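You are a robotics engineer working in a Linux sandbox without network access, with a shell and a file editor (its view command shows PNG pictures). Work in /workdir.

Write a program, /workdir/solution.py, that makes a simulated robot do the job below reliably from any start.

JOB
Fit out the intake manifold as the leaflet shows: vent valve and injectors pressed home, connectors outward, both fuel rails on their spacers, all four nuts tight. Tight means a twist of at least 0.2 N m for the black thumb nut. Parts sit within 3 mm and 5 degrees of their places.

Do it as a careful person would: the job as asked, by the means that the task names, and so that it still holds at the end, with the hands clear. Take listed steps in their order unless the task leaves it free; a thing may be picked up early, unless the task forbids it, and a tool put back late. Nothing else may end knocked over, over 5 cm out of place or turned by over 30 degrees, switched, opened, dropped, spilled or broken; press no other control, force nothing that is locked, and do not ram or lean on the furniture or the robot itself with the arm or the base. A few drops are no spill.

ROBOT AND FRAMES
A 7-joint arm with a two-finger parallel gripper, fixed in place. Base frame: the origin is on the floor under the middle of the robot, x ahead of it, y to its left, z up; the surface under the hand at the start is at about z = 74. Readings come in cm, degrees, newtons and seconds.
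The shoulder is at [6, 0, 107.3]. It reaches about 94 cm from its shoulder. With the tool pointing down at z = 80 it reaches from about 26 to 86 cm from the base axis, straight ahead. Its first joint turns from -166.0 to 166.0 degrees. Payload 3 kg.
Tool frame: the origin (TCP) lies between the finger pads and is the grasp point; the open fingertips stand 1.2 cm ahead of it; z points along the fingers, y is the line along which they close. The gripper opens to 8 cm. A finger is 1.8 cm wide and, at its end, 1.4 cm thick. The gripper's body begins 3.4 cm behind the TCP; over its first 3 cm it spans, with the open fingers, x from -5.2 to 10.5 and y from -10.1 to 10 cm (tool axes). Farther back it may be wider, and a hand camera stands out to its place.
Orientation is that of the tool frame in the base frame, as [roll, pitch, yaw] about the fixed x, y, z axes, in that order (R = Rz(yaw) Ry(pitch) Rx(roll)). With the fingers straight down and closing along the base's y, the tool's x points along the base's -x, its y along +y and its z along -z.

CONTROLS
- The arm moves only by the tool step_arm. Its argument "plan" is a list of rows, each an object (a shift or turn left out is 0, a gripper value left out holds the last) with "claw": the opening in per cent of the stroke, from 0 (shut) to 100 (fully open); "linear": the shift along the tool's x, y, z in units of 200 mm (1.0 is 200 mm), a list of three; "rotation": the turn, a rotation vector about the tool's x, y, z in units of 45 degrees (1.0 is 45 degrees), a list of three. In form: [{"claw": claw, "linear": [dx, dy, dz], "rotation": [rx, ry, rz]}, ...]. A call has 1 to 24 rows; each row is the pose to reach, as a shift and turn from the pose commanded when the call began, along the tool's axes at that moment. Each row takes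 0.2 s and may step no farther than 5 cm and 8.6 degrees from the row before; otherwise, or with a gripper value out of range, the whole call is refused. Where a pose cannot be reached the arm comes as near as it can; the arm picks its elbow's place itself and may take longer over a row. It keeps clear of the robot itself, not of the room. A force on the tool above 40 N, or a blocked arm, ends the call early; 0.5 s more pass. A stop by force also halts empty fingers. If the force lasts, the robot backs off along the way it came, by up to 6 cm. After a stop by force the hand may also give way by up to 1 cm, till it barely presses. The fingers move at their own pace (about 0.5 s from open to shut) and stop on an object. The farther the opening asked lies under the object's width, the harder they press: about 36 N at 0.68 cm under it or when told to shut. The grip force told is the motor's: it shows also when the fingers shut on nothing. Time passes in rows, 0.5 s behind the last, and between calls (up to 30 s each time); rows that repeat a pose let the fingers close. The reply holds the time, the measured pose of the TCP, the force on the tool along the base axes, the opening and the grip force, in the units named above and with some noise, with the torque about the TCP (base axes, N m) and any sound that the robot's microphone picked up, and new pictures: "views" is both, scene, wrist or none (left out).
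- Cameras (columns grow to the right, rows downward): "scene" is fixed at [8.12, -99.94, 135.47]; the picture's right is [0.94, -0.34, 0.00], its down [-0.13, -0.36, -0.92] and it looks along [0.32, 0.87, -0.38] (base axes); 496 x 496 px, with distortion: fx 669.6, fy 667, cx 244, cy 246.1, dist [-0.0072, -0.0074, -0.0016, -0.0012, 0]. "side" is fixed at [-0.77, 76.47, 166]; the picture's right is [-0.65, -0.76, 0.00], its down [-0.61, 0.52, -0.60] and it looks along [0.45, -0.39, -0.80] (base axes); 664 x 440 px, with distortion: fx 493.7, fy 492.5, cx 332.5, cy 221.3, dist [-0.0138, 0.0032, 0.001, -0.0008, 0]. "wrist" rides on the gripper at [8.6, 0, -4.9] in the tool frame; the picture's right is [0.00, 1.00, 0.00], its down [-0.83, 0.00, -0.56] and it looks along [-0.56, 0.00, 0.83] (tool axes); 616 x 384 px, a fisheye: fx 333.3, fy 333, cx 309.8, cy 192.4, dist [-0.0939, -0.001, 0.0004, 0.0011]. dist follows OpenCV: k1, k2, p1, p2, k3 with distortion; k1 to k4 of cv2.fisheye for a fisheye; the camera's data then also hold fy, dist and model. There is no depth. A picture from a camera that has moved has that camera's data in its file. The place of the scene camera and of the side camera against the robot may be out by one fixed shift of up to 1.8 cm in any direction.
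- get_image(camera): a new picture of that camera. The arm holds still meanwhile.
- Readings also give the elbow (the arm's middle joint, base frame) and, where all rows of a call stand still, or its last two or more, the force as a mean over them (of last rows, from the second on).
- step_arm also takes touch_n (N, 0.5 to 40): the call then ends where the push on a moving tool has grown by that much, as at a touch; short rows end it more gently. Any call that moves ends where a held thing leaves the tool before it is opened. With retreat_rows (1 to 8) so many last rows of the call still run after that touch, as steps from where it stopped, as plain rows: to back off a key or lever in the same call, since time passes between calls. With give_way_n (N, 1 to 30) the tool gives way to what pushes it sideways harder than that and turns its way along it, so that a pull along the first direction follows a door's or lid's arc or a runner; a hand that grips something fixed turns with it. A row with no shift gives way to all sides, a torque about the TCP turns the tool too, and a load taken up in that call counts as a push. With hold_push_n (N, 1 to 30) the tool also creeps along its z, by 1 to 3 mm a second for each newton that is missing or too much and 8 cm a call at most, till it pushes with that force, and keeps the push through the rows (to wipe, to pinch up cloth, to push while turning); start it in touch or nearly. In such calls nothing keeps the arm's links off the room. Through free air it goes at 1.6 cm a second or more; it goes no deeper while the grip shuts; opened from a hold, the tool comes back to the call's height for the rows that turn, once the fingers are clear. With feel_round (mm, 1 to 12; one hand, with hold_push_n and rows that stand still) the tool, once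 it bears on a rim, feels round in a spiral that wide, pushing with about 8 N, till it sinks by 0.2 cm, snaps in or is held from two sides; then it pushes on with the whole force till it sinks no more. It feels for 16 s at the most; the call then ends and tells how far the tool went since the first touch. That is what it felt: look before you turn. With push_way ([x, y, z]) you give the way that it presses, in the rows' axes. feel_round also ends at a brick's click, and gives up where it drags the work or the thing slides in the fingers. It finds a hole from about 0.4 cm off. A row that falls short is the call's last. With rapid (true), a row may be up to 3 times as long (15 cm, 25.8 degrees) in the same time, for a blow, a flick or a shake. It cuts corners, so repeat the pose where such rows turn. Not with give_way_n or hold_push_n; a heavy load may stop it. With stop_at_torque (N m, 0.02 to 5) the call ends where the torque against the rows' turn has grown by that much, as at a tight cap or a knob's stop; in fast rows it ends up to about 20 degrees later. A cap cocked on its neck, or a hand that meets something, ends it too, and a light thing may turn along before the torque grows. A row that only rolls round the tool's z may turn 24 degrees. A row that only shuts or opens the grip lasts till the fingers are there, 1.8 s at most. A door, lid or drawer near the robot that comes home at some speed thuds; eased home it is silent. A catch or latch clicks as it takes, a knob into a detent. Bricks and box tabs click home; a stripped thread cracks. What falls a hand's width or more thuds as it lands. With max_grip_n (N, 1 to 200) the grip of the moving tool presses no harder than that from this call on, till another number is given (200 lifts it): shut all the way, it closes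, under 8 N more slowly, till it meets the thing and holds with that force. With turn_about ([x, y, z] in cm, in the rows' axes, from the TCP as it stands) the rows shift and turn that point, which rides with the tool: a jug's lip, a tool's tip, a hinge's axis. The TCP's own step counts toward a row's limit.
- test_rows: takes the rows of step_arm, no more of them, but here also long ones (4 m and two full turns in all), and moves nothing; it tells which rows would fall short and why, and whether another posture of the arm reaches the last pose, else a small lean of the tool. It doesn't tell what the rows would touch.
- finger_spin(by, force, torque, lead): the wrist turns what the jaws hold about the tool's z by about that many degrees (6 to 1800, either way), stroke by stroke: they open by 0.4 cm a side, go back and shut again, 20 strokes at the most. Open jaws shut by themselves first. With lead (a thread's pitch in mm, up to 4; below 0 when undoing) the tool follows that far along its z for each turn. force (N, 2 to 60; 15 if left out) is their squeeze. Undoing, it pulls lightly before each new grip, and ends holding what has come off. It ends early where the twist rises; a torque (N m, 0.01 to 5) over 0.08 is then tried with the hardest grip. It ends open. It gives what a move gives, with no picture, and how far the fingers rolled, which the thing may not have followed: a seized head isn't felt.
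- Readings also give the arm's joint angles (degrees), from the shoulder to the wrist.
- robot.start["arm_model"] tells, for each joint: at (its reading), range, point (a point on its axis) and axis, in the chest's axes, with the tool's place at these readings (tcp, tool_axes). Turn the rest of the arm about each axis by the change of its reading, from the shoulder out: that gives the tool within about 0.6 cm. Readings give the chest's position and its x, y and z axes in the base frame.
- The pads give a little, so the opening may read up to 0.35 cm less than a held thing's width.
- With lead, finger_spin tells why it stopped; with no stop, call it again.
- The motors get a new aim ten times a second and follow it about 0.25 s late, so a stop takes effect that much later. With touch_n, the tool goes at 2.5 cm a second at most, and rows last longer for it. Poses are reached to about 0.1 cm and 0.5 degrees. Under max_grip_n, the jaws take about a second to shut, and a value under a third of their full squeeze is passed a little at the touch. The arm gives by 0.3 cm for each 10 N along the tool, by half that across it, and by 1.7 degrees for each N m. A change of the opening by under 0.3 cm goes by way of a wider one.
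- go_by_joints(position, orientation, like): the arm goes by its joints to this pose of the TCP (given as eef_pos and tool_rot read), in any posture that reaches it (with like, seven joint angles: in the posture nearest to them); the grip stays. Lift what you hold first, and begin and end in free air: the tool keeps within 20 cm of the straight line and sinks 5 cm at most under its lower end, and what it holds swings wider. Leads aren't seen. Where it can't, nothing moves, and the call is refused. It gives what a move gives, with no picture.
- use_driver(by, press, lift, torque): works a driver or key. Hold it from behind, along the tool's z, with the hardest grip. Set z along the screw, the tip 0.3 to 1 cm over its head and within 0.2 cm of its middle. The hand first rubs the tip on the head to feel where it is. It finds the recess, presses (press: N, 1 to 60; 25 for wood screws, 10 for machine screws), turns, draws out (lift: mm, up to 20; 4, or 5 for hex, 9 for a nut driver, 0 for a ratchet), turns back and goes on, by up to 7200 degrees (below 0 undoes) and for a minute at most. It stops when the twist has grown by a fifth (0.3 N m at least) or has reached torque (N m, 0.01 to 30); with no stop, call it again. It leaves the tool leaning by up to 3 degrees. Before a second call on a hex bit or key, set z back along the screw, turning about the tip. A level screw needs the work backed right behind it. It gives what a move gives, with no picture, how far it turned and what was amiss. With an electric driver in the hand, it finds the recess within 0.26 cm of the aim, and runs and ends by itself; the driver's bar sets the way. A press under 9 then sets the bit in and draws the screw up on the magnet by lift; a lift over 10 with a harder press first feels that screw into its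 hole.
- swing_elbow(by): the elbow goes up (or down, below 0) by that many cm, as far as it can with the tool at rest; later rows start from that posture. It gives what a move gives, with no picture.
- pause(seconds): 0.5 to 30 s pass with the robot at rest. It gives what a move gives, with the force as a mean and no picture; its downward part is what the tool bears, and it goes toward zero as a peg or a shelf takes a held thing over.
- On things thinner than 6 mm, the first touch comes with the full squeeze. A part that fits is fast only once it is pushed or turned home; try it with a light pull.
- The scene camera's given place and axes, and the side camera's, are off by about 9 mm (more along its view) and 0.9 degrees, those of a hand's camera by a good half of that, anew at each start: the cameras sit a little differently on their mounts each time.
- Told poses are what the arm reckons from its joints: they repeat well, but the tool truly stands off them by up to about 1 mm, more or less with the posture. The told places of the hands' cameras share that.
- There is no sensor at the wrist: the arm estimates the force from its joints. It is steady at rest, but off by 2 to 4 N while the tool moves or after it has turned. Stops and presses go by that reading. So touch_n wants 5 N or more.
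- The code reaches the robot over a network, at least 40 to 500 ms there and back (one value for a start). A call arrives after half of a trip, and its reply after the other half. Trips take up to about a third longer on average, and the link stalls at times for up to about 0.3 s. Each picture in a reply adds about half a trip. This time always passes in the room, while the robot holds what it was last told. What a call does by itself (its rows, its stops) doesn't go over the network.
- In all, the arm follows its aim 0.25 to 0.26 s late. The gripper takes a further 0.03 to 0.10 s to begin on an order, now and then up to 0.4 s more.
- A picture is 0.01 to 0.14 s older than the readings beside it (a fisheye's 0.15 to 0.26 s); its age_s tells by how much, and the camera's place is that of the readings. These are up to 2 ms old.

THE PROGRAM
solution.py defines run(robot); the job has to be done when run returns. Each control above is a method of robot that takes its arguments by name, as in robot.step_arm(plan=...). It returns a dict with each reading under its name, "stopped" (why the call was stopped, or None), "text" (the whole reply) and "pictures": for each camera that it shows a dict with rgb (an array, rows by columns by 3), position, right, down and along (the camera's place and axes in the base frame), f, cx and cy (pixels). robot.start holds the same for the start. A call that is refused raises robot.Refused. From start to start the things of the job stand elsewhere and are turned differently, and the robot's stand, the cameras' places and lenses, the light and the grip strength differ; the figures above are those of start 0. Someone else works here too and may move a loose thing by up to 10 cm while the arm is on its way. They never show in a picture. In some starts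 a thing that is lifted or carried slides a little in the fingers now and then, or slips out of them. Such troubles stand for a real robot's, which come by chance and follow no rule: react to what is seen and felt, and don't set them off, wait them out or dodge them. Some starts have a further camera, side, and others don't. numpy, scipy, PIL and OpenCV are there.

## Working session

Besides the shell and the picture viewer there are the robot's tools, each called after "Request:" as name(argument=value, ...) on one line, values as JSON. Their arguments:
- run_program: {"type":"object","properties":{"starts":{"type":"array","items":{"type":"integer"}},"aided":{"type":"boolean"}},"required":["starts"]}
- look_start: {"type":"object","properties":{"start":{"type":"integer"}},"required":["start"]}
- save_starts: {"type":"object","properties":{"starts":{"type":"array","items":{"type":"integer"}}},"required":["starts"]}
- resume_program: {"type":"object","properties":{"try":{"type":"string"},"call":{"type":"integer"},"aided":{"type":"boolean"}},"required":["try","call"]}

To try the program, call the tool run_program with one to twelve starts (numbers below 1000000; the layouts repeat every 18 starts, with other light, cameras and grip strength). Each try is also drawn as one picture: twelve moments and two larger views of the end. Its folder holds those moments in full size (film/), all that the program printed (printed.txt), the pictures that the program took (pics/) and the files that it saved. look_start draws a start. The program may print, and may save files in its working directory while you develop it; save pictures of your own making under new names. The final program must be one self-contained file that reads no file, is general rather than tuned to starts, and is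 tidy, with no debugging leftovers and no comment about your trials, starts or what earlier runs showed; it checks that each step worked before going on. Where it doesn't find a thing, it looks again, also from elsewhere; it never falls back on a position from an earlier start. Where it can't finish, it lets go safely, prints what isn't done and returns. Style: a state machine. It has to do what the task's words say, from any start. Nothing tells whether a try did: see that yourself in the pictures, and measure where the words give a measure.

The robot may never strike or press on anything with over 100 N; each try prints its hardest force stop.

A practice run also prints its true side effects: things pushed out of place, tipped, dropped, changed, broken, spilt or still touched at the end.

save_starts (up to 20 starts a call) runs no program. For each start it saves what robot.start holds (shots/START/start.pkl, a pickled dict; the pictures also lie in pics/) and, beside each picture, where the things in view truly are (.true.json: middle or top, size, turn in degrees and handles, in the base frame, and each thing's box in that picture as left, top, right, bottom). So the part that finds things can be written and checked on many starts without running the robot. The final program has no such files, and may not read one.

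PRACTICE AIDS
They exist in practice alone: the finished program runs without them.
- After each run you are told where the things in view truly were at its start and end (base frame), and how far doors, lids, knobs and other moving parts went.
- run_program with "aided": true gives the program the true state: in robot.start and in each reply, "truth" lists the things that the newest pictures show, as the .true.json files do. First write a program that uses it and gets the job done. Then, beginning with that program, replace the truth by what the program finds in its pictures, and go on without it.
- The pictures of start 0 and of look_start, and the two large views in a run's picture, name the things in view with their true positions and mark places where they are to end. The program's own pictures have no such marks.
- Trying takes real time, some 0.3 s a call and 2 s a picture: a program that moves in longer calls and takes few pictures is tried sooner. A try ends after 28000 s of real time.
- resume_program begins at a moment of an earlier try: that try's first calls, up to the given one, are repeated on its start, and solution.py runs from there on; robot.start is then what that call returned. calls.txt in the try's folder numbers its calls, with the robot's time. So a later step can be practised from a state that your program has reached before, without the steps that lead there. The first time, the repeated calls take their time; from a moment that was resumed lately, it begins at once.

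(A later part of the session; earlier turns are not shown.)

```bash
cd /workdir && ls && wc -l src/*.py && cat build.sh && cat src/h_hand.py
```

```text
MUJOCO_LOG.TXT
P0.npy
P1.npy
__pycache__
an.py
build.sh
c1.py
c2.py
c3.py
c4.py
cal0.npy
cals.pkl
cals2.pkl
dr.py
dv.py
ed.py
ex
fs.py
fv.py
fv2.py
g1.py
g10.py
g11.py
g12.py
g13.py
g14.py
g15.py
g16.py
g17.py
g18.py
g19.py
g2.py
g20.py
g21.py
g22.py
g23.py
g24.py
g25.py
g26.py
g27.py
g3.py
g34.py
g35.py
g36.py
g37.py
g38.py
g39.py
g4.py
g40.py
g5.py
g6.py
g7.py
g8.py
g9.py
geo.py
h1.py
h2.py
h3.py
h4.py
h5.py
h6.py
jq.py
k1.py
k2.py
lg.sh
ls.py
md.py
md2.py
md3.py
mkh.py
mont.py
pics
pr.py
pv.py
runs
sh.py
shots
shp.py
solution.py
src
st.py
st2.py
st3.py
start0
sv.py
t1.py
t10.py
t11.py
t12.py
t13.py
t14.py
t15.py
t2.py
t20.py
t21.py
t3.py
t4.py
t5.py
t6.py
t7.py
t8.py
t9.py
tb.py
tj.py
tmp
tr.py
v
   202 src/a_geom.py
   164 src/b_arm.py
   203 src/c_shapes.py
   153 src/d_world.py
   182 src/e_vision.py
   296 src/f_survey.py
   483 src/g_plan.py
   355 src/h_hand.py
   268 src/i_job.py
  2306 total
#!/bin/bash
# build.sh dev ['extra python'] | build.sh final
cd /workdir
if [ "$1" = dev ]; then cat src/*.py ex/dev.py ex/devrun.py > solution.py; echo -e "$2" >> solution.py
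else cat src/*.py | grep -v '#dev$' > solution.py; fi
python3 -m py_compile solution.py && wc -l solution.py
# ----------------------------------------------------------------------------- skills

EMPTY = 0.9   # fingers closer than this hold nothing
RAIL_WIDTH = 2.19
INJECTOR_WIDTH = 3.505  # over its connector
THREAD = 0.1  # the studs' pitch
TORQUE = 0.23  # N m: what a nut needs, and a margin
LIGHT = 3      # a grip in which a part can turn
FIRM = 28      # a grip that slips on a nut well above that twist
PUSH = {VALVE: 18, INJECTOR: 11, SPACER: 6}
CONNECTOR_GRIPS = [  # openings and poses: on the connector's sides, and from its end across the injector
    (3.2, [Pose([0, 1.8, 4.3], turn(EX, pitch) @ hand_down(yaw)) for pitch in (0, -15) for yaw in (-90, 90)]),
    (4.6, [Pose([0, 0.84, 4.3], turn(EY, pitch) @ hand_down(yaw)) for pitch in range(-40, 41, 10) for yaw in (0, 180)])]


class Hand:
    """Looking, fetching and handling. Each skill checks its outcome and raises Setback if it failed."""

    def __init__(self, arm, sight):
        self.arm, self.sight, self.world = arm, sight, sight.world
        self.planner, self.surveyor = Planner(self.world, arm), Surveyor(sight)
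        self.part = self.hold = None  # what is held, and its pose in the tool frame
        self.unsure = False           # whether the part may sit otherwise than that

    @property
    def droop(self):
        """How much lower than supposed the held part may hang."""
        return 0.7 * self.part.shape.height if self.unsure else 0

    def expect(self, ran=True):
        if self.part:
            self.part.pose = self.arm.pose @ self.hold
            if self.arm.gap < EMPTY:
                raise Setback(f"the {self.part.shape.name} slipped out")
        if not ran:
            raise Setback(self.arm.stopped)

    def travel(self, goal, opening=None, **options):
        hold = self.part and self.hold.shifted(self.droop * UP)
        leap = self.planner.leap(goal, self.part, hold)
        if not leap and self.planner.would_lock(goal):
            self.expect(self.arm.glide(self.planner.route(self.planner.hub(), self.arm.gap, self.part, hold)))
            leap = self.planner.leap(goal, self.part, hold)
        if leap:
            self.arm.leap(*leap)
        path = self.planner.route(goal, opening or self.arm.gap, self.part, hold)
        arrived = self.arm.glide(path, step=2.6 if self.part else 4.7, opening=opening, **options)
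        if not arrived and self.arm.gap > EMPTY:
            self.planner.failed.append(goal)
            self.unsure = bool(self.part)
        self.expect(arrived)

    def shift(self, by, **options):
        self.expect(self.arm.move(self.arm.aim.shifted(by), **options))

    def look(self, target, distance, turned=0, lean=8, skipped=()):
        self.travel(self.planner.viewpoint(target, distance, turned, lean, skipped), opening=8, rest=2, look=True)
        return self.arm.view

    def search(self, shape, place):
        """Looks about a place for a part that the world lacks. Tells whether one was found."""
        surveyor, views, lacking = self.surveyor, [], self.surveyor.lacking(shape)
        target = level(place) + (self.world.floor(place + 5 * UP) + 2) * UP
        if shape is RAIL:
            surveyor.find_rail([self.look(target, 40, turned, lean) for turned, lean in ((-70, 17), (0, 40), (0, 0), (70, 17))])
        for distance, turns in ((27, (-70, 70)), (38, (20, -150))) * (shape is not RAIL):
            if surveyor.lacking(shape) == lacking:
                views += [self.look(target, distance, turned, 17) for turned in turns]
                surveyor.find_small(shape, views)
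        return surveyor.lacking(shape) < lacking

    def confirm(self, thing, view):
        """Refines a loose part's pose with a close picture. Tells whether the part is still there."""
        shape, sight = thing.shape, self.sight
        self.world.things.remove(thing)
        for views in [[view, *thing.views[:2]]] + [[view]] * (shape is not RAIL):
            if shape is RAIL:
                pose = self.surveyor.refine_rail(thing.pose, views)
            else:
                kept = sight.fit(shape, thing.pose, views, FREE if len(views) > 1 else RESTING)
                score, pose = self.surveyor.identify(shape, thing.pose(shape.mark), views)
                pose = kept if sight.match(shape, kept, views) > score + 0.05 else pose
            score = sight.match(shape, pose, [view])
            note("confirm", len(views), "%.2f" % score, np.round(thing.pose.apart(pose), 2), shape=shape, pose=pose)  #dev
            if score > 0.45 and (shape is not RAIL or self.surveyor.ears_seen(pose, views) > 0.75):
                thing.pose, thing.views = pose, views
                self.world.things.append(thing)
                return True
        return False

    def measure(self, thing, home):
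        """Measures how a part sits in its seat. Tells whether it is there at all."""
        shape, sight, own = thing.shape, self.sight, [thing]
        if shape is RAIL:
            views = [self.look(home(ear), 21, 0, lean, own) for ear, leans in zip(EARS, ((45, 0), (0, 45))) for lean in leans]
            pose = sight.fit(shape, home, views, (0.5, 0.5, 1.5, 5, 5, 2), own, home.R, (1.0, 0.5, 0.3, 0.15, 0.1))
            score, thing.pose = sight.match(shape, pose, views, own), pose
        else:
            views = [self.look(home(shape.middle), 19, 0, lean, own) for lean in (45, 0)]
            groups = [[home @ Pose(rise * UP, turn(UP, yaw)) for rise in (0, 0.6, 1.2)] for yaw in range(0, 360, 360 if shape.round else 15)]
            pose = sight.fit(shape, home, views, (0.2, 0.2, 0.5, 3, 3, 15), own)
            score, thing.pose = max((sight.match(shape, pose, views, own) + 0.03, pose),
                                    sight.choose(shape, groups, views, (0.2, 0.2, 0.5, 3, 3, 15), 2, own), key=first)
        if shape is INJECTOR:  # its turn is read from above alone, since two pictures may disagree about its place
            upright = Pose(thing.pose.p, turn(UP, heading(thing.pose.R[:, 0])))
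            pose = sight.fit(shape, upright, views[-1:], (0.3, 0.3, 0.2, 2, 2, 15), own, reaches=(0.3, 0.15, 0.1, 0.1))
            thing.pose = thing.pose @ Pose(R=turn(UP, heading(upright.R.T @ pose.R[:, 0])))
        thing.views = views
        note("check %.2f" % score, np.round(home.local(thing.pose.p), 2), np.round(rotvec(home.R.T @ thing.pose.R), 1), shape=shape, pose=thing.pose)  #dev
        return score > 0.45

    def approach(self, thing, grasp):
        """Goes up to a thing and returns a close picture of it."""
        before, points = grasp.pose.shifted(-7 * grasp.pose.axis), thing.pose(thing.shape.points)
        if thing.shape is RAIL:
            thing.views = [self.look(ear, 21, skipped=[thing]) for ear in thing.pose(EARS)]
        if self.world.hidden((before @ CAMERA).p, points[norm(points - grasp.pose.p) < 6], [thing]).mean() > 0.4:
            return self.look(grasp.pose.p, 18, skipped=[thing])
        self.travel(before, opening=grasp.opening, rest=2, look=True)
        return self.arm.view

    def pick(self, thing, grasp):
        """Takes hold of a thing. The opening tells whether it sits in the fingers as planned."""
        arm, before = self.arm, grasp.pose.shifted(-7 * grasp.pose.axis)
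        self.travel(before, opening=grasp.opening, rest=1)
        if arm.move(grasp.pose, step=0.5, rest=1, touch_n=7) or norm(arm.pose.p - grasp.pose.p) < 0.5:
            arm.grip(LIGHT)  # slowly first, lest the thing swing round and flick a neighbour away
            arm.grip()
            if arm.gap > EMPTY:
                hold = top_first(thing.shape, arm.pose.inverse() @ thing.pose)
                self.part, self.hold = thing, squared(RAIL, hold) if thing.shape is RAIL else hold
                self.unsure = abs(arm.gap - RAIL_WIDTH) > 0.12 if thing.shape is RAIL else abs(arm.gap - grasp.width + 0.1) > 0.45
                return
            arm.open(grasp.opening)
        arm.move(before, step=2)
        raise Setback(f"the fingers did not get hold of the {thing.shape.name}")

    def lift(self):
        gap = self.arm.gap
        self.shift(3 * self.planner.way_out(gap, self.part, self.hold), step=0.8)
        self.unsure |= self.arm.gap < gap - 0.5

    def release(self, slack=SLACK):
        """Opens and draws back along the fingers."""
        arm = self.arm
        self.part.pose, self.part.views = arm.pose @ self.hold, ()
        self.part, self.hold, self.unsure = None, None, False
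        arm.open(min(8, arm.gap + 2 * slack))
        arm.move(arm.aim.shifted(-5.5 * arm.aim.axis), step=1.5)

    def put_down(self):
        """Sets the held part down in an open place."""
        goal = self.planner.free_place(self.part, self.hold)
        self.travel(goal.shifted(max(3, 1.5 + self.droop) * UP), rest=1)
        self.arm.move(goal.shifted(0.05 * UP), step=0.35, rest=1, touch_n=9 if self.part.shape is RAIL else 6)
        self.release(0.75)

    def shove(self):
        """Rolls or drags the held rail, stretch by stretch so that the elbow can be kept up, and lets it go."""
        arm, path = self.arm, self.planner.shoving(self.part, self.arm.aim)[1]
        for stretch in (path[k:k + 4] for k in range(0, len(path), 4)):
            arm.raise_elbow()
            clear = self.planner.arm_room(arm.chain.inverse(stretch, arm.joints)[0]).min() > 0.3
            if not (clear and arm.move(*stretch, step=0.7, rest=1, touch_n=15)):
                break
        self.release()

    def see_hold(self, spread):
        """Measures how the part sits in the fingers; its slant may be off by spread degrees."""
        sight, view, shape, own = self.sight, self.arm.picture(), self.part.shape, [self.part]
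        axis = view.tool.R @ self.hold.axis
        across = unit(np.cross(view.tool.R[:, 1], axis))
        axes = np.c_[across, np.cross(axis, across), axis]
        slanted = [view.tool @ pivoted(self.hold, slant(self.hold) + more) for more in range(-spread, spread + 1, 10)]
        if shape is RAIL:  # the pads square it, and nothing in sight marks its length
            poses = [sight.fit(shape, pose, [view], (0.01, 0.07, 0.5, 0.3, 10, 0.01), own, axes) for pose in slanted]
            score, pose = max(((sight.match(shape, pose, [view], own), pose) for pose in poses), key=first)
            pose = pose @ Pose(EX * (pose.local(view.tool(0.6 * UP)) - self.hold.local(0.6 * UP)))
        else:
            groups = [[pose.shifted(x * across + z * axis) for x in (-0.5, 0, 0.5) for z in (-1, -0.5, 0, 0.5, 1)] for pose in slanted]
            score, pose = sight.choose(shape, groups, [view], (0.3, 0.1, 0.5, 3, 10, 8), 3, own, axes)
            options = [(score - 0.06 * abs(across @ (pose.p - view.tool(self.hold.p))), pose)]
            for give, credit in [(10, 0.04)] + [(0.5, 0.1)] * (shape in (SPACER, NUT) and spread < 30):  # a stub's slant shows poorly
                kept = sight.fit(shape, view.tool @ self.hold, [view], (0.07, 0.1, 0.5, 3, give, 8), own, axes, (0.3, 0.15, 0.1, 0.1))
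                options.append((sight.match(shape, kept, [view], own) + credit, kept))
            if shape is NUT:  # it may have been taken up lying otherwise than it seemed to
                options.append(self.surveyor.tumble(shape, view.tool(self.hold(shape.mark)), [view], 0.03, own))
            score, pose = max(options, key=first)
            askew = wrap(2 * heading(pose.R.T @ view.tool.R[:, 1]) - 180) / 2
            if shape is INJECTOR and abs(askew) < 13 and abs(self.arm.width - INJECTOR_WIDTH) < 0.028:
                pose = pose @ Pose(R=turn(UP, askew))  # the connector's end lies flat on a pad
        note("hold %.2f" % score, np.round(view.tool.local(pose(GRIP_HEIGHT[shape] * UP)), 2), "slant %.1f" % slant(view.tool.inverse() @ pose), np.round(self.hold.apart(view.tool.inverse() @ pose), 2), shape=shape, pose=pose)  #dev
        if score < 0.45:
            raise Setback(f"the {shape.name} does not sit in the fingers as it should")
        self.part.pose, self.hold = pose, view.tool.inverse() @ pose

    def right(self, degrees):
        """Turns the held part between the pads to about this slant."""
        start, *path = self.planner.stroke(self.part, self.hold, degrees)
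        self.travel(start, rest=1)
        if 0.05 < INJECTOR_WIDTH - self.arm.width < 0.9:
            raise Setback("the injector is about to roll out of the fingers")
        self.arm.send([self.arm.aim] * 3, opening=0, max_grip_n=LIGHT)
        self.arm.move(*path, step=0.5, rest=1, touch_n=14)
        self.arm.grip()
        self.hold = pivoted(self.hold, degrees)
        clear = self.arm.aim.shifted(0.8 * self.world.frame.R[:, 0])
        self.expect(self.arm.move(clear, Pose(level(clear.p) + start.p * UP, clear.R), step=1.5, rest=3, look=True))
        self.see_hold(40)

    def line_up(self, placing):
        """Holds the part just over its seat. Returns the tool pose at which it will be home."""
        seat, goal, world = placing.seat, placing.pose, self.world
        above = (seat.depth + 0.9) * UP
        self.travel(goal.shifted(above + 1.5 * UP))
        for _ in range(4):
            self.expect(self.arm.move(goal.shifted(above), step=0.8, rest=3, look=True))
            self.see_hold(20)
            frame = self.sight.fit(MANIFOLD, world.frame, [self.arm.view], (0.15, 0.15, 0.03, 0.01, 0.01, 0.1),
                                   [world.manifold], reaches=(0.25, 0.12, 0.1))
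            before, goal = goal, aligned(seat.shape, self.hold, frame @ seat.pose, goal)
            note("line up", np.round(frame(seat.pose.p) - world.frame(seat.pose.p), 2), np.round(before.apart(goal), 2))  #dev
            if self.planner.room([goal], hand_boxes(self.arm.gap)[2:], [self.part])[0] < 0 or angle(goal.axis, -UP) > 62:
                raise Setback(f"the {seat.shape.name} has shifted in the fingers")
            if np.all(np.array(before.apart(goal)) < (0.6, 4)):
                self.expect(self.arm.move(goal.shifted(above - 0.4 * UP), step=0.3, rest=1))
                note("line err", np.round(self.arm.pose.p - goal.p - above + 0.4 * UP, 2), np.round(rotvec(self.arm.pose.R @ goal.R.T), 2))  #dev
                return goal
        raise Setback(f"the {seat.shape.name} does not keep still in the fingers")

    def feel_in(self):
        self.arm.move(self.arm.aim, rest=3, hold_push_n=8, feel_round=4, push_way=(-self.arm.aim.R[2]).tolist())
        note("felt")  #dev
        self.expect()

    def insert(self, goal, seat):
        """Lowers the part into its bore or onto its stud, feeling for the way if need be. Tells whether it went in."""
        def height():
            return arm.pose.p[2] - goal.p[2]

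        def centred():
            return norm(level(arm.pose.p - goal.p)) < 0.35

        arm, shape, sounds = self.arm, seat.shape, len(self.arm.sounds)
        ran = arm.move(goal.shifted((seat.depth - (0.7 if shape is NUT else 0.95)) * UP), step=0.15, rest=1, touch_n=5)
        self.expect()
        if not ran and height() > seat.depth - 0.6:
            self.feel_in()
        if shape in (VALVE, INJECTOR):
            self.press(PUSH[shape])
            return len(arm.sounds) > sounds or (height() < 0.1 and centred())
        if shape is SPACER:
            arm.move(arm.aim.shifted((goal.p[2] + 0.1 - arm.aim.p[2]) * UP), step=0.3, rest=1, touch_n=8)
            return height() < 3.5
        return height() < 1.2 and centred()

    def thread(self, home, radius):
        """Lowers a rail in circles onto the tips of its studs. Tells whether both have found its ears."""
        arm, rail, goal = self.arm, self.part, home @ self.hold.inverse()
        self.expect(arm.move(goal.shifted(2.8 * UP), step=0.3, rest=2))
        goal = goal.shifted((arm.aim.p - arm.pose.p) * UP)
        rows = [goal.turned(turn(UP, 3.5 * radius * np.sin(0.63 * k)), goal.p).shifted(radius * turn(UP, 52 * k)[0] + z * UP)
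                for k, z in enumerate(np.linspace(2.25, 1.8, 21))]
        arm.send(rows + [goal.shifted(1.8 * UP)] * 3, look=True, touch_n=18)
        self.expect()
        self.see_hold(10)
        note("circled", np.round(home.local(rail.pose(EARS)) - EARS, 2).tolist())  #dev
        flat = Pose(level(rail.pose.p) + (home.p[2] + 1.7) * UP, turn(UP, heading(rail.pose.R[:, 0])))
        arm.move(flat @ self.hold.inverse(), step=0.1, rest=3, look=True, touch_n=18)
        self.expect()
        self.see_hold(10)
        note("levelled", np.round(home.local(rail.pose(EARS)) - EARS, 2).tolist(), arm.force)  #dev
        if (rail.pose(EARS) - home(EARS))[:, 2].max() < 2.05:
            return True
        self.shift(1.6 * UP, step=0.3)
        return False

    def lay(self, goal):
        """Lays a rail on its spacers. It would jam on one stud alone, so it is threaded on both first."""
        def height():
            return self.part.middle[2] - home(RAIL.middle)[2]

        home = goal @ self.hold
        if not any(self.thread(home, radius) for radius in (0.2, 0.25, 0.45, 0.65)):
            return False
        self.arm.move(self.arm.aim.shifted((0.1 - height()) * UP), step=0.15, rest=1, touch_n=8)
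        self.expect()
        if height() > 0.5:
            self.feel_in()
        return height() < 0.5

    def press(self, force):
        """Pushes down, by small steps, until the push has grown to this force."""
        arm = self.arm
        for _ in range(20):
            if arm.force[2] > force:
                return
            self.shift(-np.clip((force - arm.force[2]) / 45, 0.08, 0.25) * UP, rest=2)
        raise Setback("the part gives way")

    def straddle(self, thing, point, preferred=()):
        """Sets the fingers about a fitted part: with a preferred grip, or else from above at point. Returns their opening."""
        plain = [(2 * thing.shape.radius + 1.3, [Pose(point, self.world.frame.R @ hand_down(yaw) @ turn(EY, pitch))
                                                 for yaw in range(0, 360, 15) for pitch in {-lean, lean}])
                 for lean in ((0,) if thing.shape is NUT else (0, 20, 35))]
        opening, goal = self.planner.straddling([*preferred, *plain], [thing] + [self.world.manifold] * (thing.shape is not INJECTOR))
        self.travel(goal.shifted(2.5 * UP), opening=opening, rest=1)
        self.expect(self.arm.move(goal, step=0.5, rest=1, touch_n=7))
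        return opening

    def adjust(self, thing, home):
        """Takes a fitted part from above, turns it as its seat wants and presses it home."""
        arm, shape = self.arm, thing.shape
        upright = Pose(level(home.p) + thing.pose.p * UP, turn(UP, heading(thing.pose.R[:, 0])))
        stiff = shape is INJECTOR and thing.seat.fast  # then it turns only by its connector, or once it is eased out
        self.straddle(thing, upright((shape.height if shape is INJECTOR else GRIP_HEIGHT[shape]) * UP),
                      [(opening, [upright @ pose for pose in poses]) for opening, poses in CONNECTOR_GRIPS if stiff])
        arm.grip()
        if stiff and arm.pose.p[2] > home.p[2] + shape.height - 1:
            self.shift(0.6 * UP, step=0.15, rest=1)
        if not shape.round:
            arm.move(arm.aim.turned(home.R @ upright.R.T, home.p), rest=2)
            arm.move(arm.aim.shifted(level(arm.pose.p - arm.aim.p)), rest=2)
        self.press(PUSH[shape])
        arm.open(arm.gap + 2 * SLACK)
        self.shift(4 * UP, step=1.5)

    def tighten(self, nut, home):
        """Runs a nut down its stud, then turns on until a firm grip slips on it. Tells whether it came tight."""
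        def centre():
            if arm.gap < 1.5 * NUT.radius:
                raise Setback("the nut is not on its stud")
            arm.open(opening, max_grip_n=200)
            self.expect(arm.move(Pose(point, swing(arm.aim.axis, -UP) @ arm.aim.R), step=0.5, rest=1))

        arm, point, tight = self.arm, home(GRIP_HEIGHT[NUT] * UP), False
        opening = self.straddle(nut, point)
        arm.grip(LIGHT)
        centre()
        degrees = 360 * np.clip(nut.pose.p[2] - home.p[2] + 0.3, 0.1, 1.2) / THREAD
        while degrees > 30 and not tight:
            reply = arm.call("finger_spin", by=min(degrees, 1800), force=FIRM if degrees < 900 else 15, torque=TORQUE, lead=10 * THREAD)
            reached = re.search(r"about ([0-9.]+) N m|rose to the torque", arm.stopped or "")
            tight = bool(reached) and float(reached[1] or TORQUE) >= TORQUE
            degrees -= max(reply.get("fingers rolled", 0), 300)
            note("spun", tight, reply.get("fingers rolled"), arm.stopped, np.round(arm.pose.p - point, 2))  #dev
            centre()
        arm.move(arm.aim @ Pose(R=turn(UP, min(0, arm.chain.high[6] - 100 - arm.joints[6]))))
        arm.grip(FIRM)
        arm.move(arm.aim @ Pose(R=turn(UP, 80)))
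        arm.open(opening)
        self.shift(5 * UP, step=1.5)
        return tight
```

```bash
cd /workdir && cat src/i_job.py && cat src/b_arm.py
```

```text
# -------------------------------------------------------------------------------- job

State = enum.Enum("State", "LOCATE SURVEY CHOOSE PICK SEARCH MOVE_ASIDE SHOVE RIGHT FIT TIGHTEN CHECK ADJUST RECOVER LEAVE DONE")

MISCOUNTS = (ArithmeticError, LookupError, ValueError, cv2.error)  # what a picture with too little in it may lead to
LEEWAYS = (0, 0.25, 0.5)  # how much of the hand's outline, which is drawn generously, is given up where room is short
SURVEY_TARGETS = [(-12, -12), (-35, -5), (-28, 22), (0, 20), (28, 22), (38, -5), (14, -12)]  # about the manifold


class Job:
    """The state machine. Each state is a method that returns the next one."""

    def __init__(self, robot):
        self.robot, self.arm, self.steps = robot, Arm(robot), leaflet_steps()
        self.hand = self.world = self.planner = None
        self.thing = self.grasp = None  # the part being dealt with, and how it is to be taken
        self.leeway = 0
        self.bound_for = []             # the seats it may go to; none if it is only to be moved
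        self.unchecked = []             # parts whose seats are to be looked at
        self.inspected = False          # whether all that the rails will cover has been looked at once more
        self.gone_over = False          # whether all nuts have been tried once more
        self.views = []
        self.surveys = 0
        self.tries = collections.Counter()  # how often each state was entered since a seat was last filled

    def run(self):
        state = State.LOCATE
        while state is not State.DONE:
            note("==", state.name, self.thing.shape.name if self.thing else "", job=self)  #dev
            self.tries[state] += 1
            self.listen()
            try:
                state = getattr(self, state.name.lower())()
            except (Setback, self.robot.Refused, *MISCOUNTS) as trouble:
                note("SETBACK", trouble)  #dev
                state = State.DONE if state is State.LEAVE or not self.hand else State.RECOVER
        undone = collections.Counter(seat.shape.name for step in self.steps for seat in step if not seat.sound)
        print("Not done: " + ", ".join(f"{n} x {name}" for name, n in undone.items()) if undone else "The manifold is fitted out.")

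    @property
    def seats(self):
        """The empty seats of the leaflet's first step that has any."""
        return next(filter(None, ([seat for seat in step if not seat.done] for step in self.steps)), [])

    @property
    def home(self):
        return self.world.frame @ self.thing.seat.pose

    def listen(self):
        """A snap tells that the valve or injector nearest the hand has gone home, a pop that it has come loose."""
        while self.arm.sounds and self.world:
            sound, place = self.arm.sounds.pop(0)
            seat = min(self.steps[0] + self.steps[1], key=lambda s: norm(level(self.world.frame(s.pose.p) - place)))
            seat.fast = sound == "snap"

    def overlook(self, target, distance, turned, lean):
        """A picture from high above the bench, where nothing is in the way."""
        for more in (0, 10, 20, 30, 40):
            goal = viewpoint(target, distance, heading(target - self.arm.chain.shoulder) + turned, lean + more)
            path = self.arm.sweep(goal)[0]
            if path:
                self.arm.glide(path, opening=8, rest=2, look=True)
                break
        return self.arm.picture()

    def candidates(self):
        """Parts worth taking next, the most urgent first, each with the seats it may go to and the cost allowed."""
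        def gap(thing, others):
            return clearance([Pose(thing.middle - 2 * UP)], PROBE, others, 30.0)[0]

        world, seats, coming, small = self.world, self.seats, [], []
        for step in self.steps:
            coming = coming + [seat for seat in step if not seat.done]
            for thing in world.loose(step[0].shape) if coming and step[0].shape is not RAIL else ():
                small.append(thing)
                if thing.hemmed is None:
                    thing.hemmed = self.planner.hemmed_in(thing, coming)
        due = sorted(world.loose(seats[0].shape), key=lambda t: gap(t, [world.casting]))
        yield from ((t, [], np.inf) for t in small if t.hemmed and t not in due)
        yield from ((t, seats, np.inf) for t in due if t.hemmed)
        yield from ((t, seats, limit) for limit in (CARRY, np.inf) for t in due if not t.hemmed)
        yield from ((t, [], np.inf) for t in small if due and t not in due and gap(t, due) < 6)

    def locate(self):
        """Finds the manifold and, by it, how the camera sits on the hand."""
        arm, foot = self.arm, level(self.arm.chain.shoulder) + BENCH_HEIGHT * UP
        for azimuth in sorted((0, 40, -40, 80, -80), key=lambda a: abs(a - heading(arm.pose.p - foot))):
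            frame, _ = find_manifold(self.overlook(foot + turn(UP, azimuth) @ EX * 50, 50, 0, 15))
            if frame:
                views = [self.overlook(frame.p, 46, 0, 10)]
                frame, count = find_manifold(views[0])
                if count > 6:
                    break
        else:
            raise Setback("the manifold is not in sight")
        across = wrap(heading(frame.R[:, 1]) - heading(frame.p - foot))
        views += [self.overlook(frame(6.5 * UP), 34, turned, lean) for turned, lean in ((-80, 25), (85, 25), (165, 15), (across, 42))]
        frame, mount = align(frame, views)
        self.world = World(frame)
        self.hand = Hand(arm, Sight(self.world, views[0]))
        self.planner = self.hand.planner
        self.views = views + [self.overlook(frame([u, v, 0]), 38, 0, 8) for u, v in SURVEY_TARGETS]
        for view in self.views:
            view.remount(mount)
        arm.mount = self.hand.sight.calibrate(self.views, mount)
        return State.SURVEY

    def survey(self):
        """Takes stock of the bench, each time from other places. A part that is missing may be in a seat."""
        self.surveys += 1
        self.thing = None
        if not self.views:
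            turned, spread = (45, -45)[self.surveys % 2], (1.0, 0.8, 1.25)[self.surveys % 3]
            self.views = [self.hand.look(self.world.frame([spread * u, spread * v, 2]), 36, side * turned, 15)
                          for side in (1, -1) for u, v in SURVEY_TARGETS[::side]]
        views, self.views = self.views, []
        self.hand.surveyor.take_stock(views)
        self.unchecked += [Thing(seat.shape, self.world.frame @ seat.pose, seat=seat)
                           for seat in self.seats if not self.world.loose(seat.shape)]
        return State.CHOOSE

    def choose(self):
        """Settles on what to do next."""
        if self.seats and self.seats[0].shape is RAIL and not self.inspected:
            covered = [np.sign(rail.seat.pose.p[1]) for rail in self.world.fitted(RAIL)]
            self.unchecked += [t for t in self.world.things if t.seat and np.sign(t.seat.pose.p[1]) not in covered]
            self.inspected = True
        if not self.seats and not self.gone_over:
            self.unchecked, self.gone_over = self.world.fitted(NUT), True
            for nut in self.unchecked:
                nut.seat.fast = False
        if self.unchecked:
            self.thing = min(self.unchecked, key=lambda t: norm(t.middle - self.arm.pose.p))
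            self.unchecked.remove(self.thing)
            return State.CHECK
        if not self.seats or self.tries[State.PICK] > 25:
            return State.LEAVE
        for self.leeway in LEEWAYS:
            for self.thing, self.bound_for, limit in self.candidates():
                self.grasp = self.planner.grasp(self.thing, self.bound_for, limit, self.leeway)
                if self.grasp:
                    return State.PICK
        return State.SURVEY if self.tries[State.SURVEY] < 3 else State.LEAVE

    def pick(self):
        """Looks at the part from close by, since it may have been moved, and takes it."""
        hand, planner, thing = self.hand, self.planner, self.thing
        planner.failed.append(self.grasp.pose)
        if not hand.confirm(thing, hand.approach(thing, self.grasp)):
            return State.SEARCH
        planner.failed.remove(self.grasp.pose)
        grasp = planner.grasp(thing, self.bound_for, leeway=self.leeway)
        if not grasp:
            return State.CHOOSE
        note("grasp c%.1f w%.1f/%.1f" % (grasp.cost, grasp.width, grasp.opening), grasp.direct, tool=grasp.pose)  #dev
        planner.failed.append(grasp.pose)
        hand.pick(thing, grasp)
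        if not hand.unsure:
            planner.failed.remove(grasp.pose)
        if is_shoved(thing, grasp):
            return State.SHOVE
        hand.lift()
        return State.RIGHT if grasp.direct and not hand.unsure else State.MOVE_ASIDE

    def search(self):
        """Finds the part anew, about where it was last."""
        self.world.things = self.world.others(self.thing)
        found = self.hand.search(self.thing.shape, self.thing.middle)
        return State.CHOOSE if found or self.tries[State.SURVEY] >= 3 else State.SURVEY

    def move_aside(self):
        self.hand.put_down()
        return State.SEARCH

    def shove(self):
        self.hand.shove()
        return State.SEARCH

    def right(self):
        for _ in range(4):
            cost, degrees = self.planner.righting(self.thing, self.hand.hold, self.seats)
            if degrees is None:
                break
            self.hand.right(degrees)
        return State.FIT

    def fit(self):
        hand, arm, thing = self.hand, self.arm, self.thing
        for _ in range(3):
            placing = self.planner.placing(thing, hand.hold, self.seats)
            if not np.isfinite(placing.cost):
                break
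            note("placing c%.1f" % placing.cost, placing.seat.pose.p, tool=placing.pose)  #dev
            goal, seat = hand.line_up(placing), placing.seat
            went_in = hand.lay(goal) if thing.shape is RAIL else hand.insert(goal, seat)
            note("home", went_in, np.round(arm.pose.p - goal.p, 2), *[s for s, _ in arm.sounds])  #dev
            if went_in:
                thing.seat = seat
                hand.release()
                return State.TIGHTEN if thing.shape is NUT else State.CHECK
            hand.shift((goal.p[2] + seat.depth + 2.4 - arm.aim.p[2]) * UP, step=0.5)
            self.planner.failed.append(goal)
        return State.MOVE_ASIDE

    def tighten(self):
        self.thing.seat.fast = self.hand.tighten(self.thing, self.home)
        return State.CHECK

    def check(self):
        """Looks at a fitted part, and has it put right if it is not fast, home, upright and facing outward."""
        thing, seat, shape, home = self.thing, self.thing.seat, self.thing.shape, self.home
        known, was_done = thing in self.world.things, seat.done
        if not self.hand.measure(thing, home):
            thing.seat, seat.done, seat.sound, seat.fast = None, False, False, False
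            return State.SEARCH if known else State.CHOOSE
        if not known:
            self.world.things.append(thing)
        rise = (thing.pose(shape.points) - home(shape.points))[:, 2]
        askew = not shape.round and angle(level(thing.pose.R[:, 1]), home.R[:, 1]) > 2.7 + 0.35 * seat.corrections
        seat.sound = rise.mean() < 0.2 and rise.max() < 0.6 and not askew and (seat.fast or shape in (SPACER, RAIL))
        seat.done = seat.sound or seat.corrections >= 4
        if seat.done:
            if not was_done:
                self.tries.clear()
            return State.CHOOSE
        seat.corrections += 1
        if shape is RAIL or (rise.mean() > 0.5 and seat.corrections == 3):
            thing.seat = None
            return State.CHOOSE
        return State.TIGHTEN if shape is NUT else State.ADJUST

    def adjust(self):
        self.hand.adjust(self.thing, self.home)
        self.thing.seat.fast = True
        return State.CHECK

    def recover(self):
        """Gets the hand clear and empty, and finds again the part that it dealt with."""
        hand, arm, thing = self.hand, self.arm, self.thing
        if self.tries[State.RECOVER] > 12:
            return State.LEAVE
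        if hand.part and arm.gap > EMPTY:
            arm.grip()
            if arm.gap > EMPTY:
                arm.move(arm.aim.shifted(2 * UP), step=0.7)
                return State.MOVE_ASIDE
        if hand.part:
            hand.release()
            self.inspected &= thing.shape is not RAIL
            below = [seat for seat in self.bound_for if norm(level(self.world.frame(seat.pose.p) - thing.pose.p)) < 1.5]
            thing.seat = below[0] if below else None
        else:
            if arm.squeeze > 2:
                arm.open(arm.gap + 2 * SLACK)
            arm.move(arm.aim.shifted(-4 * arm.aim.axis), step=1.5)
        return State.CHOOSE if not thing else State.CHECK if thing.seat else State.SEARCH

    def leave(self):
        """Sets down what the hand may still hold, and takes it clear of the work."""
        if self.hand.part:
            self.arm.move(self.arm.aim.shifted((self.world.bench - self.arm.aim.p[2]) * UP), step=0.4, touch_n=7)
            self.hand.release()
        self.hand.travel(self.planner.viewpoint(self.world.frame.p, 45), opening=8, rest=2)
        return State.DONE


def run(robot):
    Job(robot).run()
# -------------------------------------------------------------------------------- arm

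class Setback(Exception):
    """A step did not work out."""


class Kinematics:
    """The arm's chain, for many postures at a time. Angles are in degrees."""

    def __init__(self, start):
        model = start["arm_model"]
        chest = Pose(start["chest position"], np.array(start["chest axes"]).T)
        self.zero = np.array(model["at"])
        self.low, self.high = np.array(model["range"], float).T
        self.low[[1, 3]] = -60, 29  # the upper arm is not to lean far back, nor the elbow to pass its full stretch
        self.points = chest(model["point"])
        self.axes = unit(np.array(model["axis"]) @ chest.R.T)
        self.tool = chest @ Pose(model["tcp"], Rotation.from_matrix(np.array(model["tool_axes"]).T).as_matrix())
        self.shoulder = self.points[0]
        self.cross = np.cross(np.eye(3), self.axes[:, None])

    def forward(self, q):
        """Tool positions and axes, and each joint's point and axis."""
        a = np.radians(np.atleast_2d(q) - self.zero)[:, :, None, None]
        steps = np.eye(3) + np.sin(a) * self.cross + (1 - np.cos(a)) * (self.cross @ self.cross)
        R, t, points, axes = np.tile(np.eye(3), (len(a), 1, 1)), 0, [], []
        for j in range(7):
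            points.append(R @ self.points[j] + t)
            axes.append(R @ self.axes[j])
            R = R @ steps[:, j]
            t = points[j] - R @ self.points[j]
        return R @ self.tool.p + t, R @ self.tool.R, np.stack(points, 1), np.stack(axes, 1)

    def inverse(self, poses, seeds=None):
        """Postures for these poses, and how strained each is (infinite where out of reach)."""
        p, R = stack(poses)
        if seeds is None:
            q = np.tile([0.0, 20, 0, 115, 0, 45, 0], (len(p), 1))
            q[:, 0] = heading(p - 20 * R[:, :, 2] - self.shoulder)
            rest = np.swapaxes(self.forward(q)[1], 1, 2) @ R
            roll = np.degrees(np.arctan2(rest[:, 1, 0] - rest[:, 0, 1], rest[:, 0, 0] + rest[:, 1, 1]))
            middle = (self.low[6] + self.high[6]) / 2
            q[:, 6] = middle + wrap(roll - middle)
        else:
            q = np.array(np.broadcast_to(seeds, (len(p), 7)), float)
        ease = np.array([1, 1, 0.3, 1, 1, 1, 1.0])
        for _ in range(30):
            at, now, points, axes = self.forward(q)
            miss = np.c_[(p - at) / 30, Rotation.from_matrix(R @ np.swapaxes(now, 1, 2)).as_rotvec()]
            if np.abs(miss).max() < 2e-4:
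                break
            J = np.concatenate([np.cross(axes, at[:, None] - points) / 30, axes], 2)
            A = np.swapaxes(J, 1, 2) @ (J * ease[:, None]) + 2e-4 * np.eye(6)
            step = np.degrees(ease * (J @ np.linalg.solve(A, miss[..., None]))[..., 0])
            q += step * np.minimum(1, 20 / (np.abs(step).max(1, keepdims=True) + 1e-9))
            q[:, 3] = np.maximum(q[:, 3], self.low[3])
        spare = np.outer(4 + 8 * np.cos(np.radians(q[:, 4])) ** 2, np.arange(7) == 3)  # won by swinging the folded elbow out
        room = np.minimum(q - self.low, self.high + spare - q)
        strain = np.sum(np.maximum(0, 1 - room / 30) ** 2, 1) + ramp(q[:, 3] - self.high[3], -6, 6)
        return q, np.where((np.abs(miss).max(1) < 2e-3) & (room.min(1) > 6), strain, np.inf)


class Arm:
    """Sends the tool along poses given in the base frame, and keeps the latest readings."""

    def __init__(self, robot):
        self.robot = robot
        self.chain = Kinematics(robot.start)
        self.mount = Pose()
        self.sounds = []  # snaps and pops not yet attended to, each with the tool's place
        self.read(robot.start)
        self.aim = self.pose

    def read(self, reply):
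        self.pose = Pose(reply["eef_pos"], Rotation.from_euler("xyz", reply["tool_rot"], degrees=True).as_matrix())
        self.joints = np.array(reply["joint angles"], float)
        self.force = np.array(reply.get("mean force", reply["wrist_force"]), float)
        self.torque = np.array(reply["torque"], float)
        self.gap = reply["finger_gap"]
        self.squeeze = reply["grip_force"]
        self.width = self.gap + 0.0013 * self.squeeze  # allowing for the pads' give
        self.stopped = reply["stopped"] or next((key for key in reply if key.startswith("out of reach")), None)
        self.sounds += [(sound, self.pose.p) for sound in re.findall("snap|pop", reply.get("heard") or "")]
        picture = reply.get("pictures", {}).get("wrist")
        self.view = View(picture, self.pose, self.gap, self.mount) if picture else None

    def call(self, control, **arguments):
        """Any control that leaves the tool at a pose of its own choosing."""
        reply = getattr(self.robot, control)(**arguments)
        self.read(reply)
        self.aim = self.pose
        return reply

    def picture(self):
        if self.view is None:
            picture = self.robot.get_image(camera="wrist")["pictures"]["wrist"]
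            self.view = View(picture, self.pose, self.gap, self.mount)
        return self.view

    def send(self, rows, opening=None, look=False, **options):
        """One row for each pose. Tells whether all rows ran."""
        while rows:
            count = len(rows) if len(rows) <= 24 else min(24, len(rows) - 3)
            batch, rows, start = rows[:count], rows[count:], self.aim
            plan = [{"linear": (start.local(o.p) / 20).round(6).tolist(),
                     "rotation": (rotvec(start.R.T @ o.R) / 45).round(6).tolist()} for o in batch]
            if opening is not None:
                plan[0]["claw"] = float(np.clip(opening / 8 * 100, 0, 100))
            self.read(self.robot.step_arm(plan=plan, views="wrist" if look and not rows else "none", **options))
            free = not rows and norm(self.force) < 4 and batch[-1].apart(self.pose)[0] > 0.25
            self.aim = self.pose if free or self.stopped or "hold_push_n" in options else batch[-1]
            if self.stopped:
                return False
        return True

    def move(self, *poses, step=4.5, rest=0, **options):
        """Straight from pose to pose, by step cm a row at the most, then so many rows at rest."""
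        rows, last = [], self.aim
        for pose in poses:
            distance, degrees = last.apart(pose)
            count = int(np.ceil(max(distance / step, degrees / 8.3, 1e-6)))
            rows += [last.toward(pose, (k + 1) / count) for k in range(count)]
            last = pose
        return self.send(rows + [last] * rest, **options)

    def glide(self, path, step=4.7, rest=0, **options):
        """Along a finely divided path, easing in and out and round its corners."""
        path = [self.aim] + path
        ways = np.diff(stack(path)[0], axis=0)
        bends = np.r_[0, norm(np.diff(ways / (norm(ways)[:, None] + 0.05), axis=0)) ** 2]
        cost = [max(d / step, a / 8.2) for d, a in (a.apart(b) for a, b in zip(path, path[1:]))]
        done = np.r_[0, np.cumsum(cost + 0.3 * (bends + np.roll(bends, -1)) + 1e-9)]
        pace = np.r_[0.55, np.ones(max(0, int(np.ceil(done[-1] - 1.35)))), 0.6, 0.2]
        marks = np.interp(np.cumsum(pace) / pace.sum() * done[-1], done, np.arange(len(path)))
        rows = [path[int(m)].toward(path[min(int(m) + 1, len(path) - 1)], m % 1) for m in marks[:-1]]
        return self.send(rows + [path[-1]] * (1 + rest), **options)

    def sweep(self, goal):
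        """A path to goal as the joints would go, rising evenly, and its postures; no path if goal is out of reach."""
        q, strain = self.chain.inverse([self.aim, goal])
        q[0, 6] = self.joints[6] + wrap(q[0, 6] - self.joints[6])
        postures = np.linspace(*q, 50)
        p, R = self.chain.forward(postures)[:2]
        p[:, 2] = np.linspace(self.aim.p[2], goal.p[2], 50)
        return ([self.aim, *map(Pose, p[1:-1], R[1:-1]), goal] if np.isfinite(strain[1]) else None), postures

    def leap(self, pose, posture):
        """Goes to a pose by the joints, if the arm can."""
        with contextlib.suppress(self.robot.Refused):
            self.call("go_by_joints", position=pose.p.tolist(), like=posture.tolist(),
                      orientation=Rotation.from_matrix(pose.R).as_euler("xyz", degrees=True).tolist())

    def raise_elbow(self):
        if abs(self.joints[2]) > 25:
            with contextlib.suppress(self.robot.Refused):
                self.call("swing_elbow", by=12)

    def grip(self, force=200, **options):
        self.send([self.aim], opening=0, max_grip_n=force, **options)

    def open(self, opening, **options):
        self.send([self.aim], opening=opening, **options)
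```

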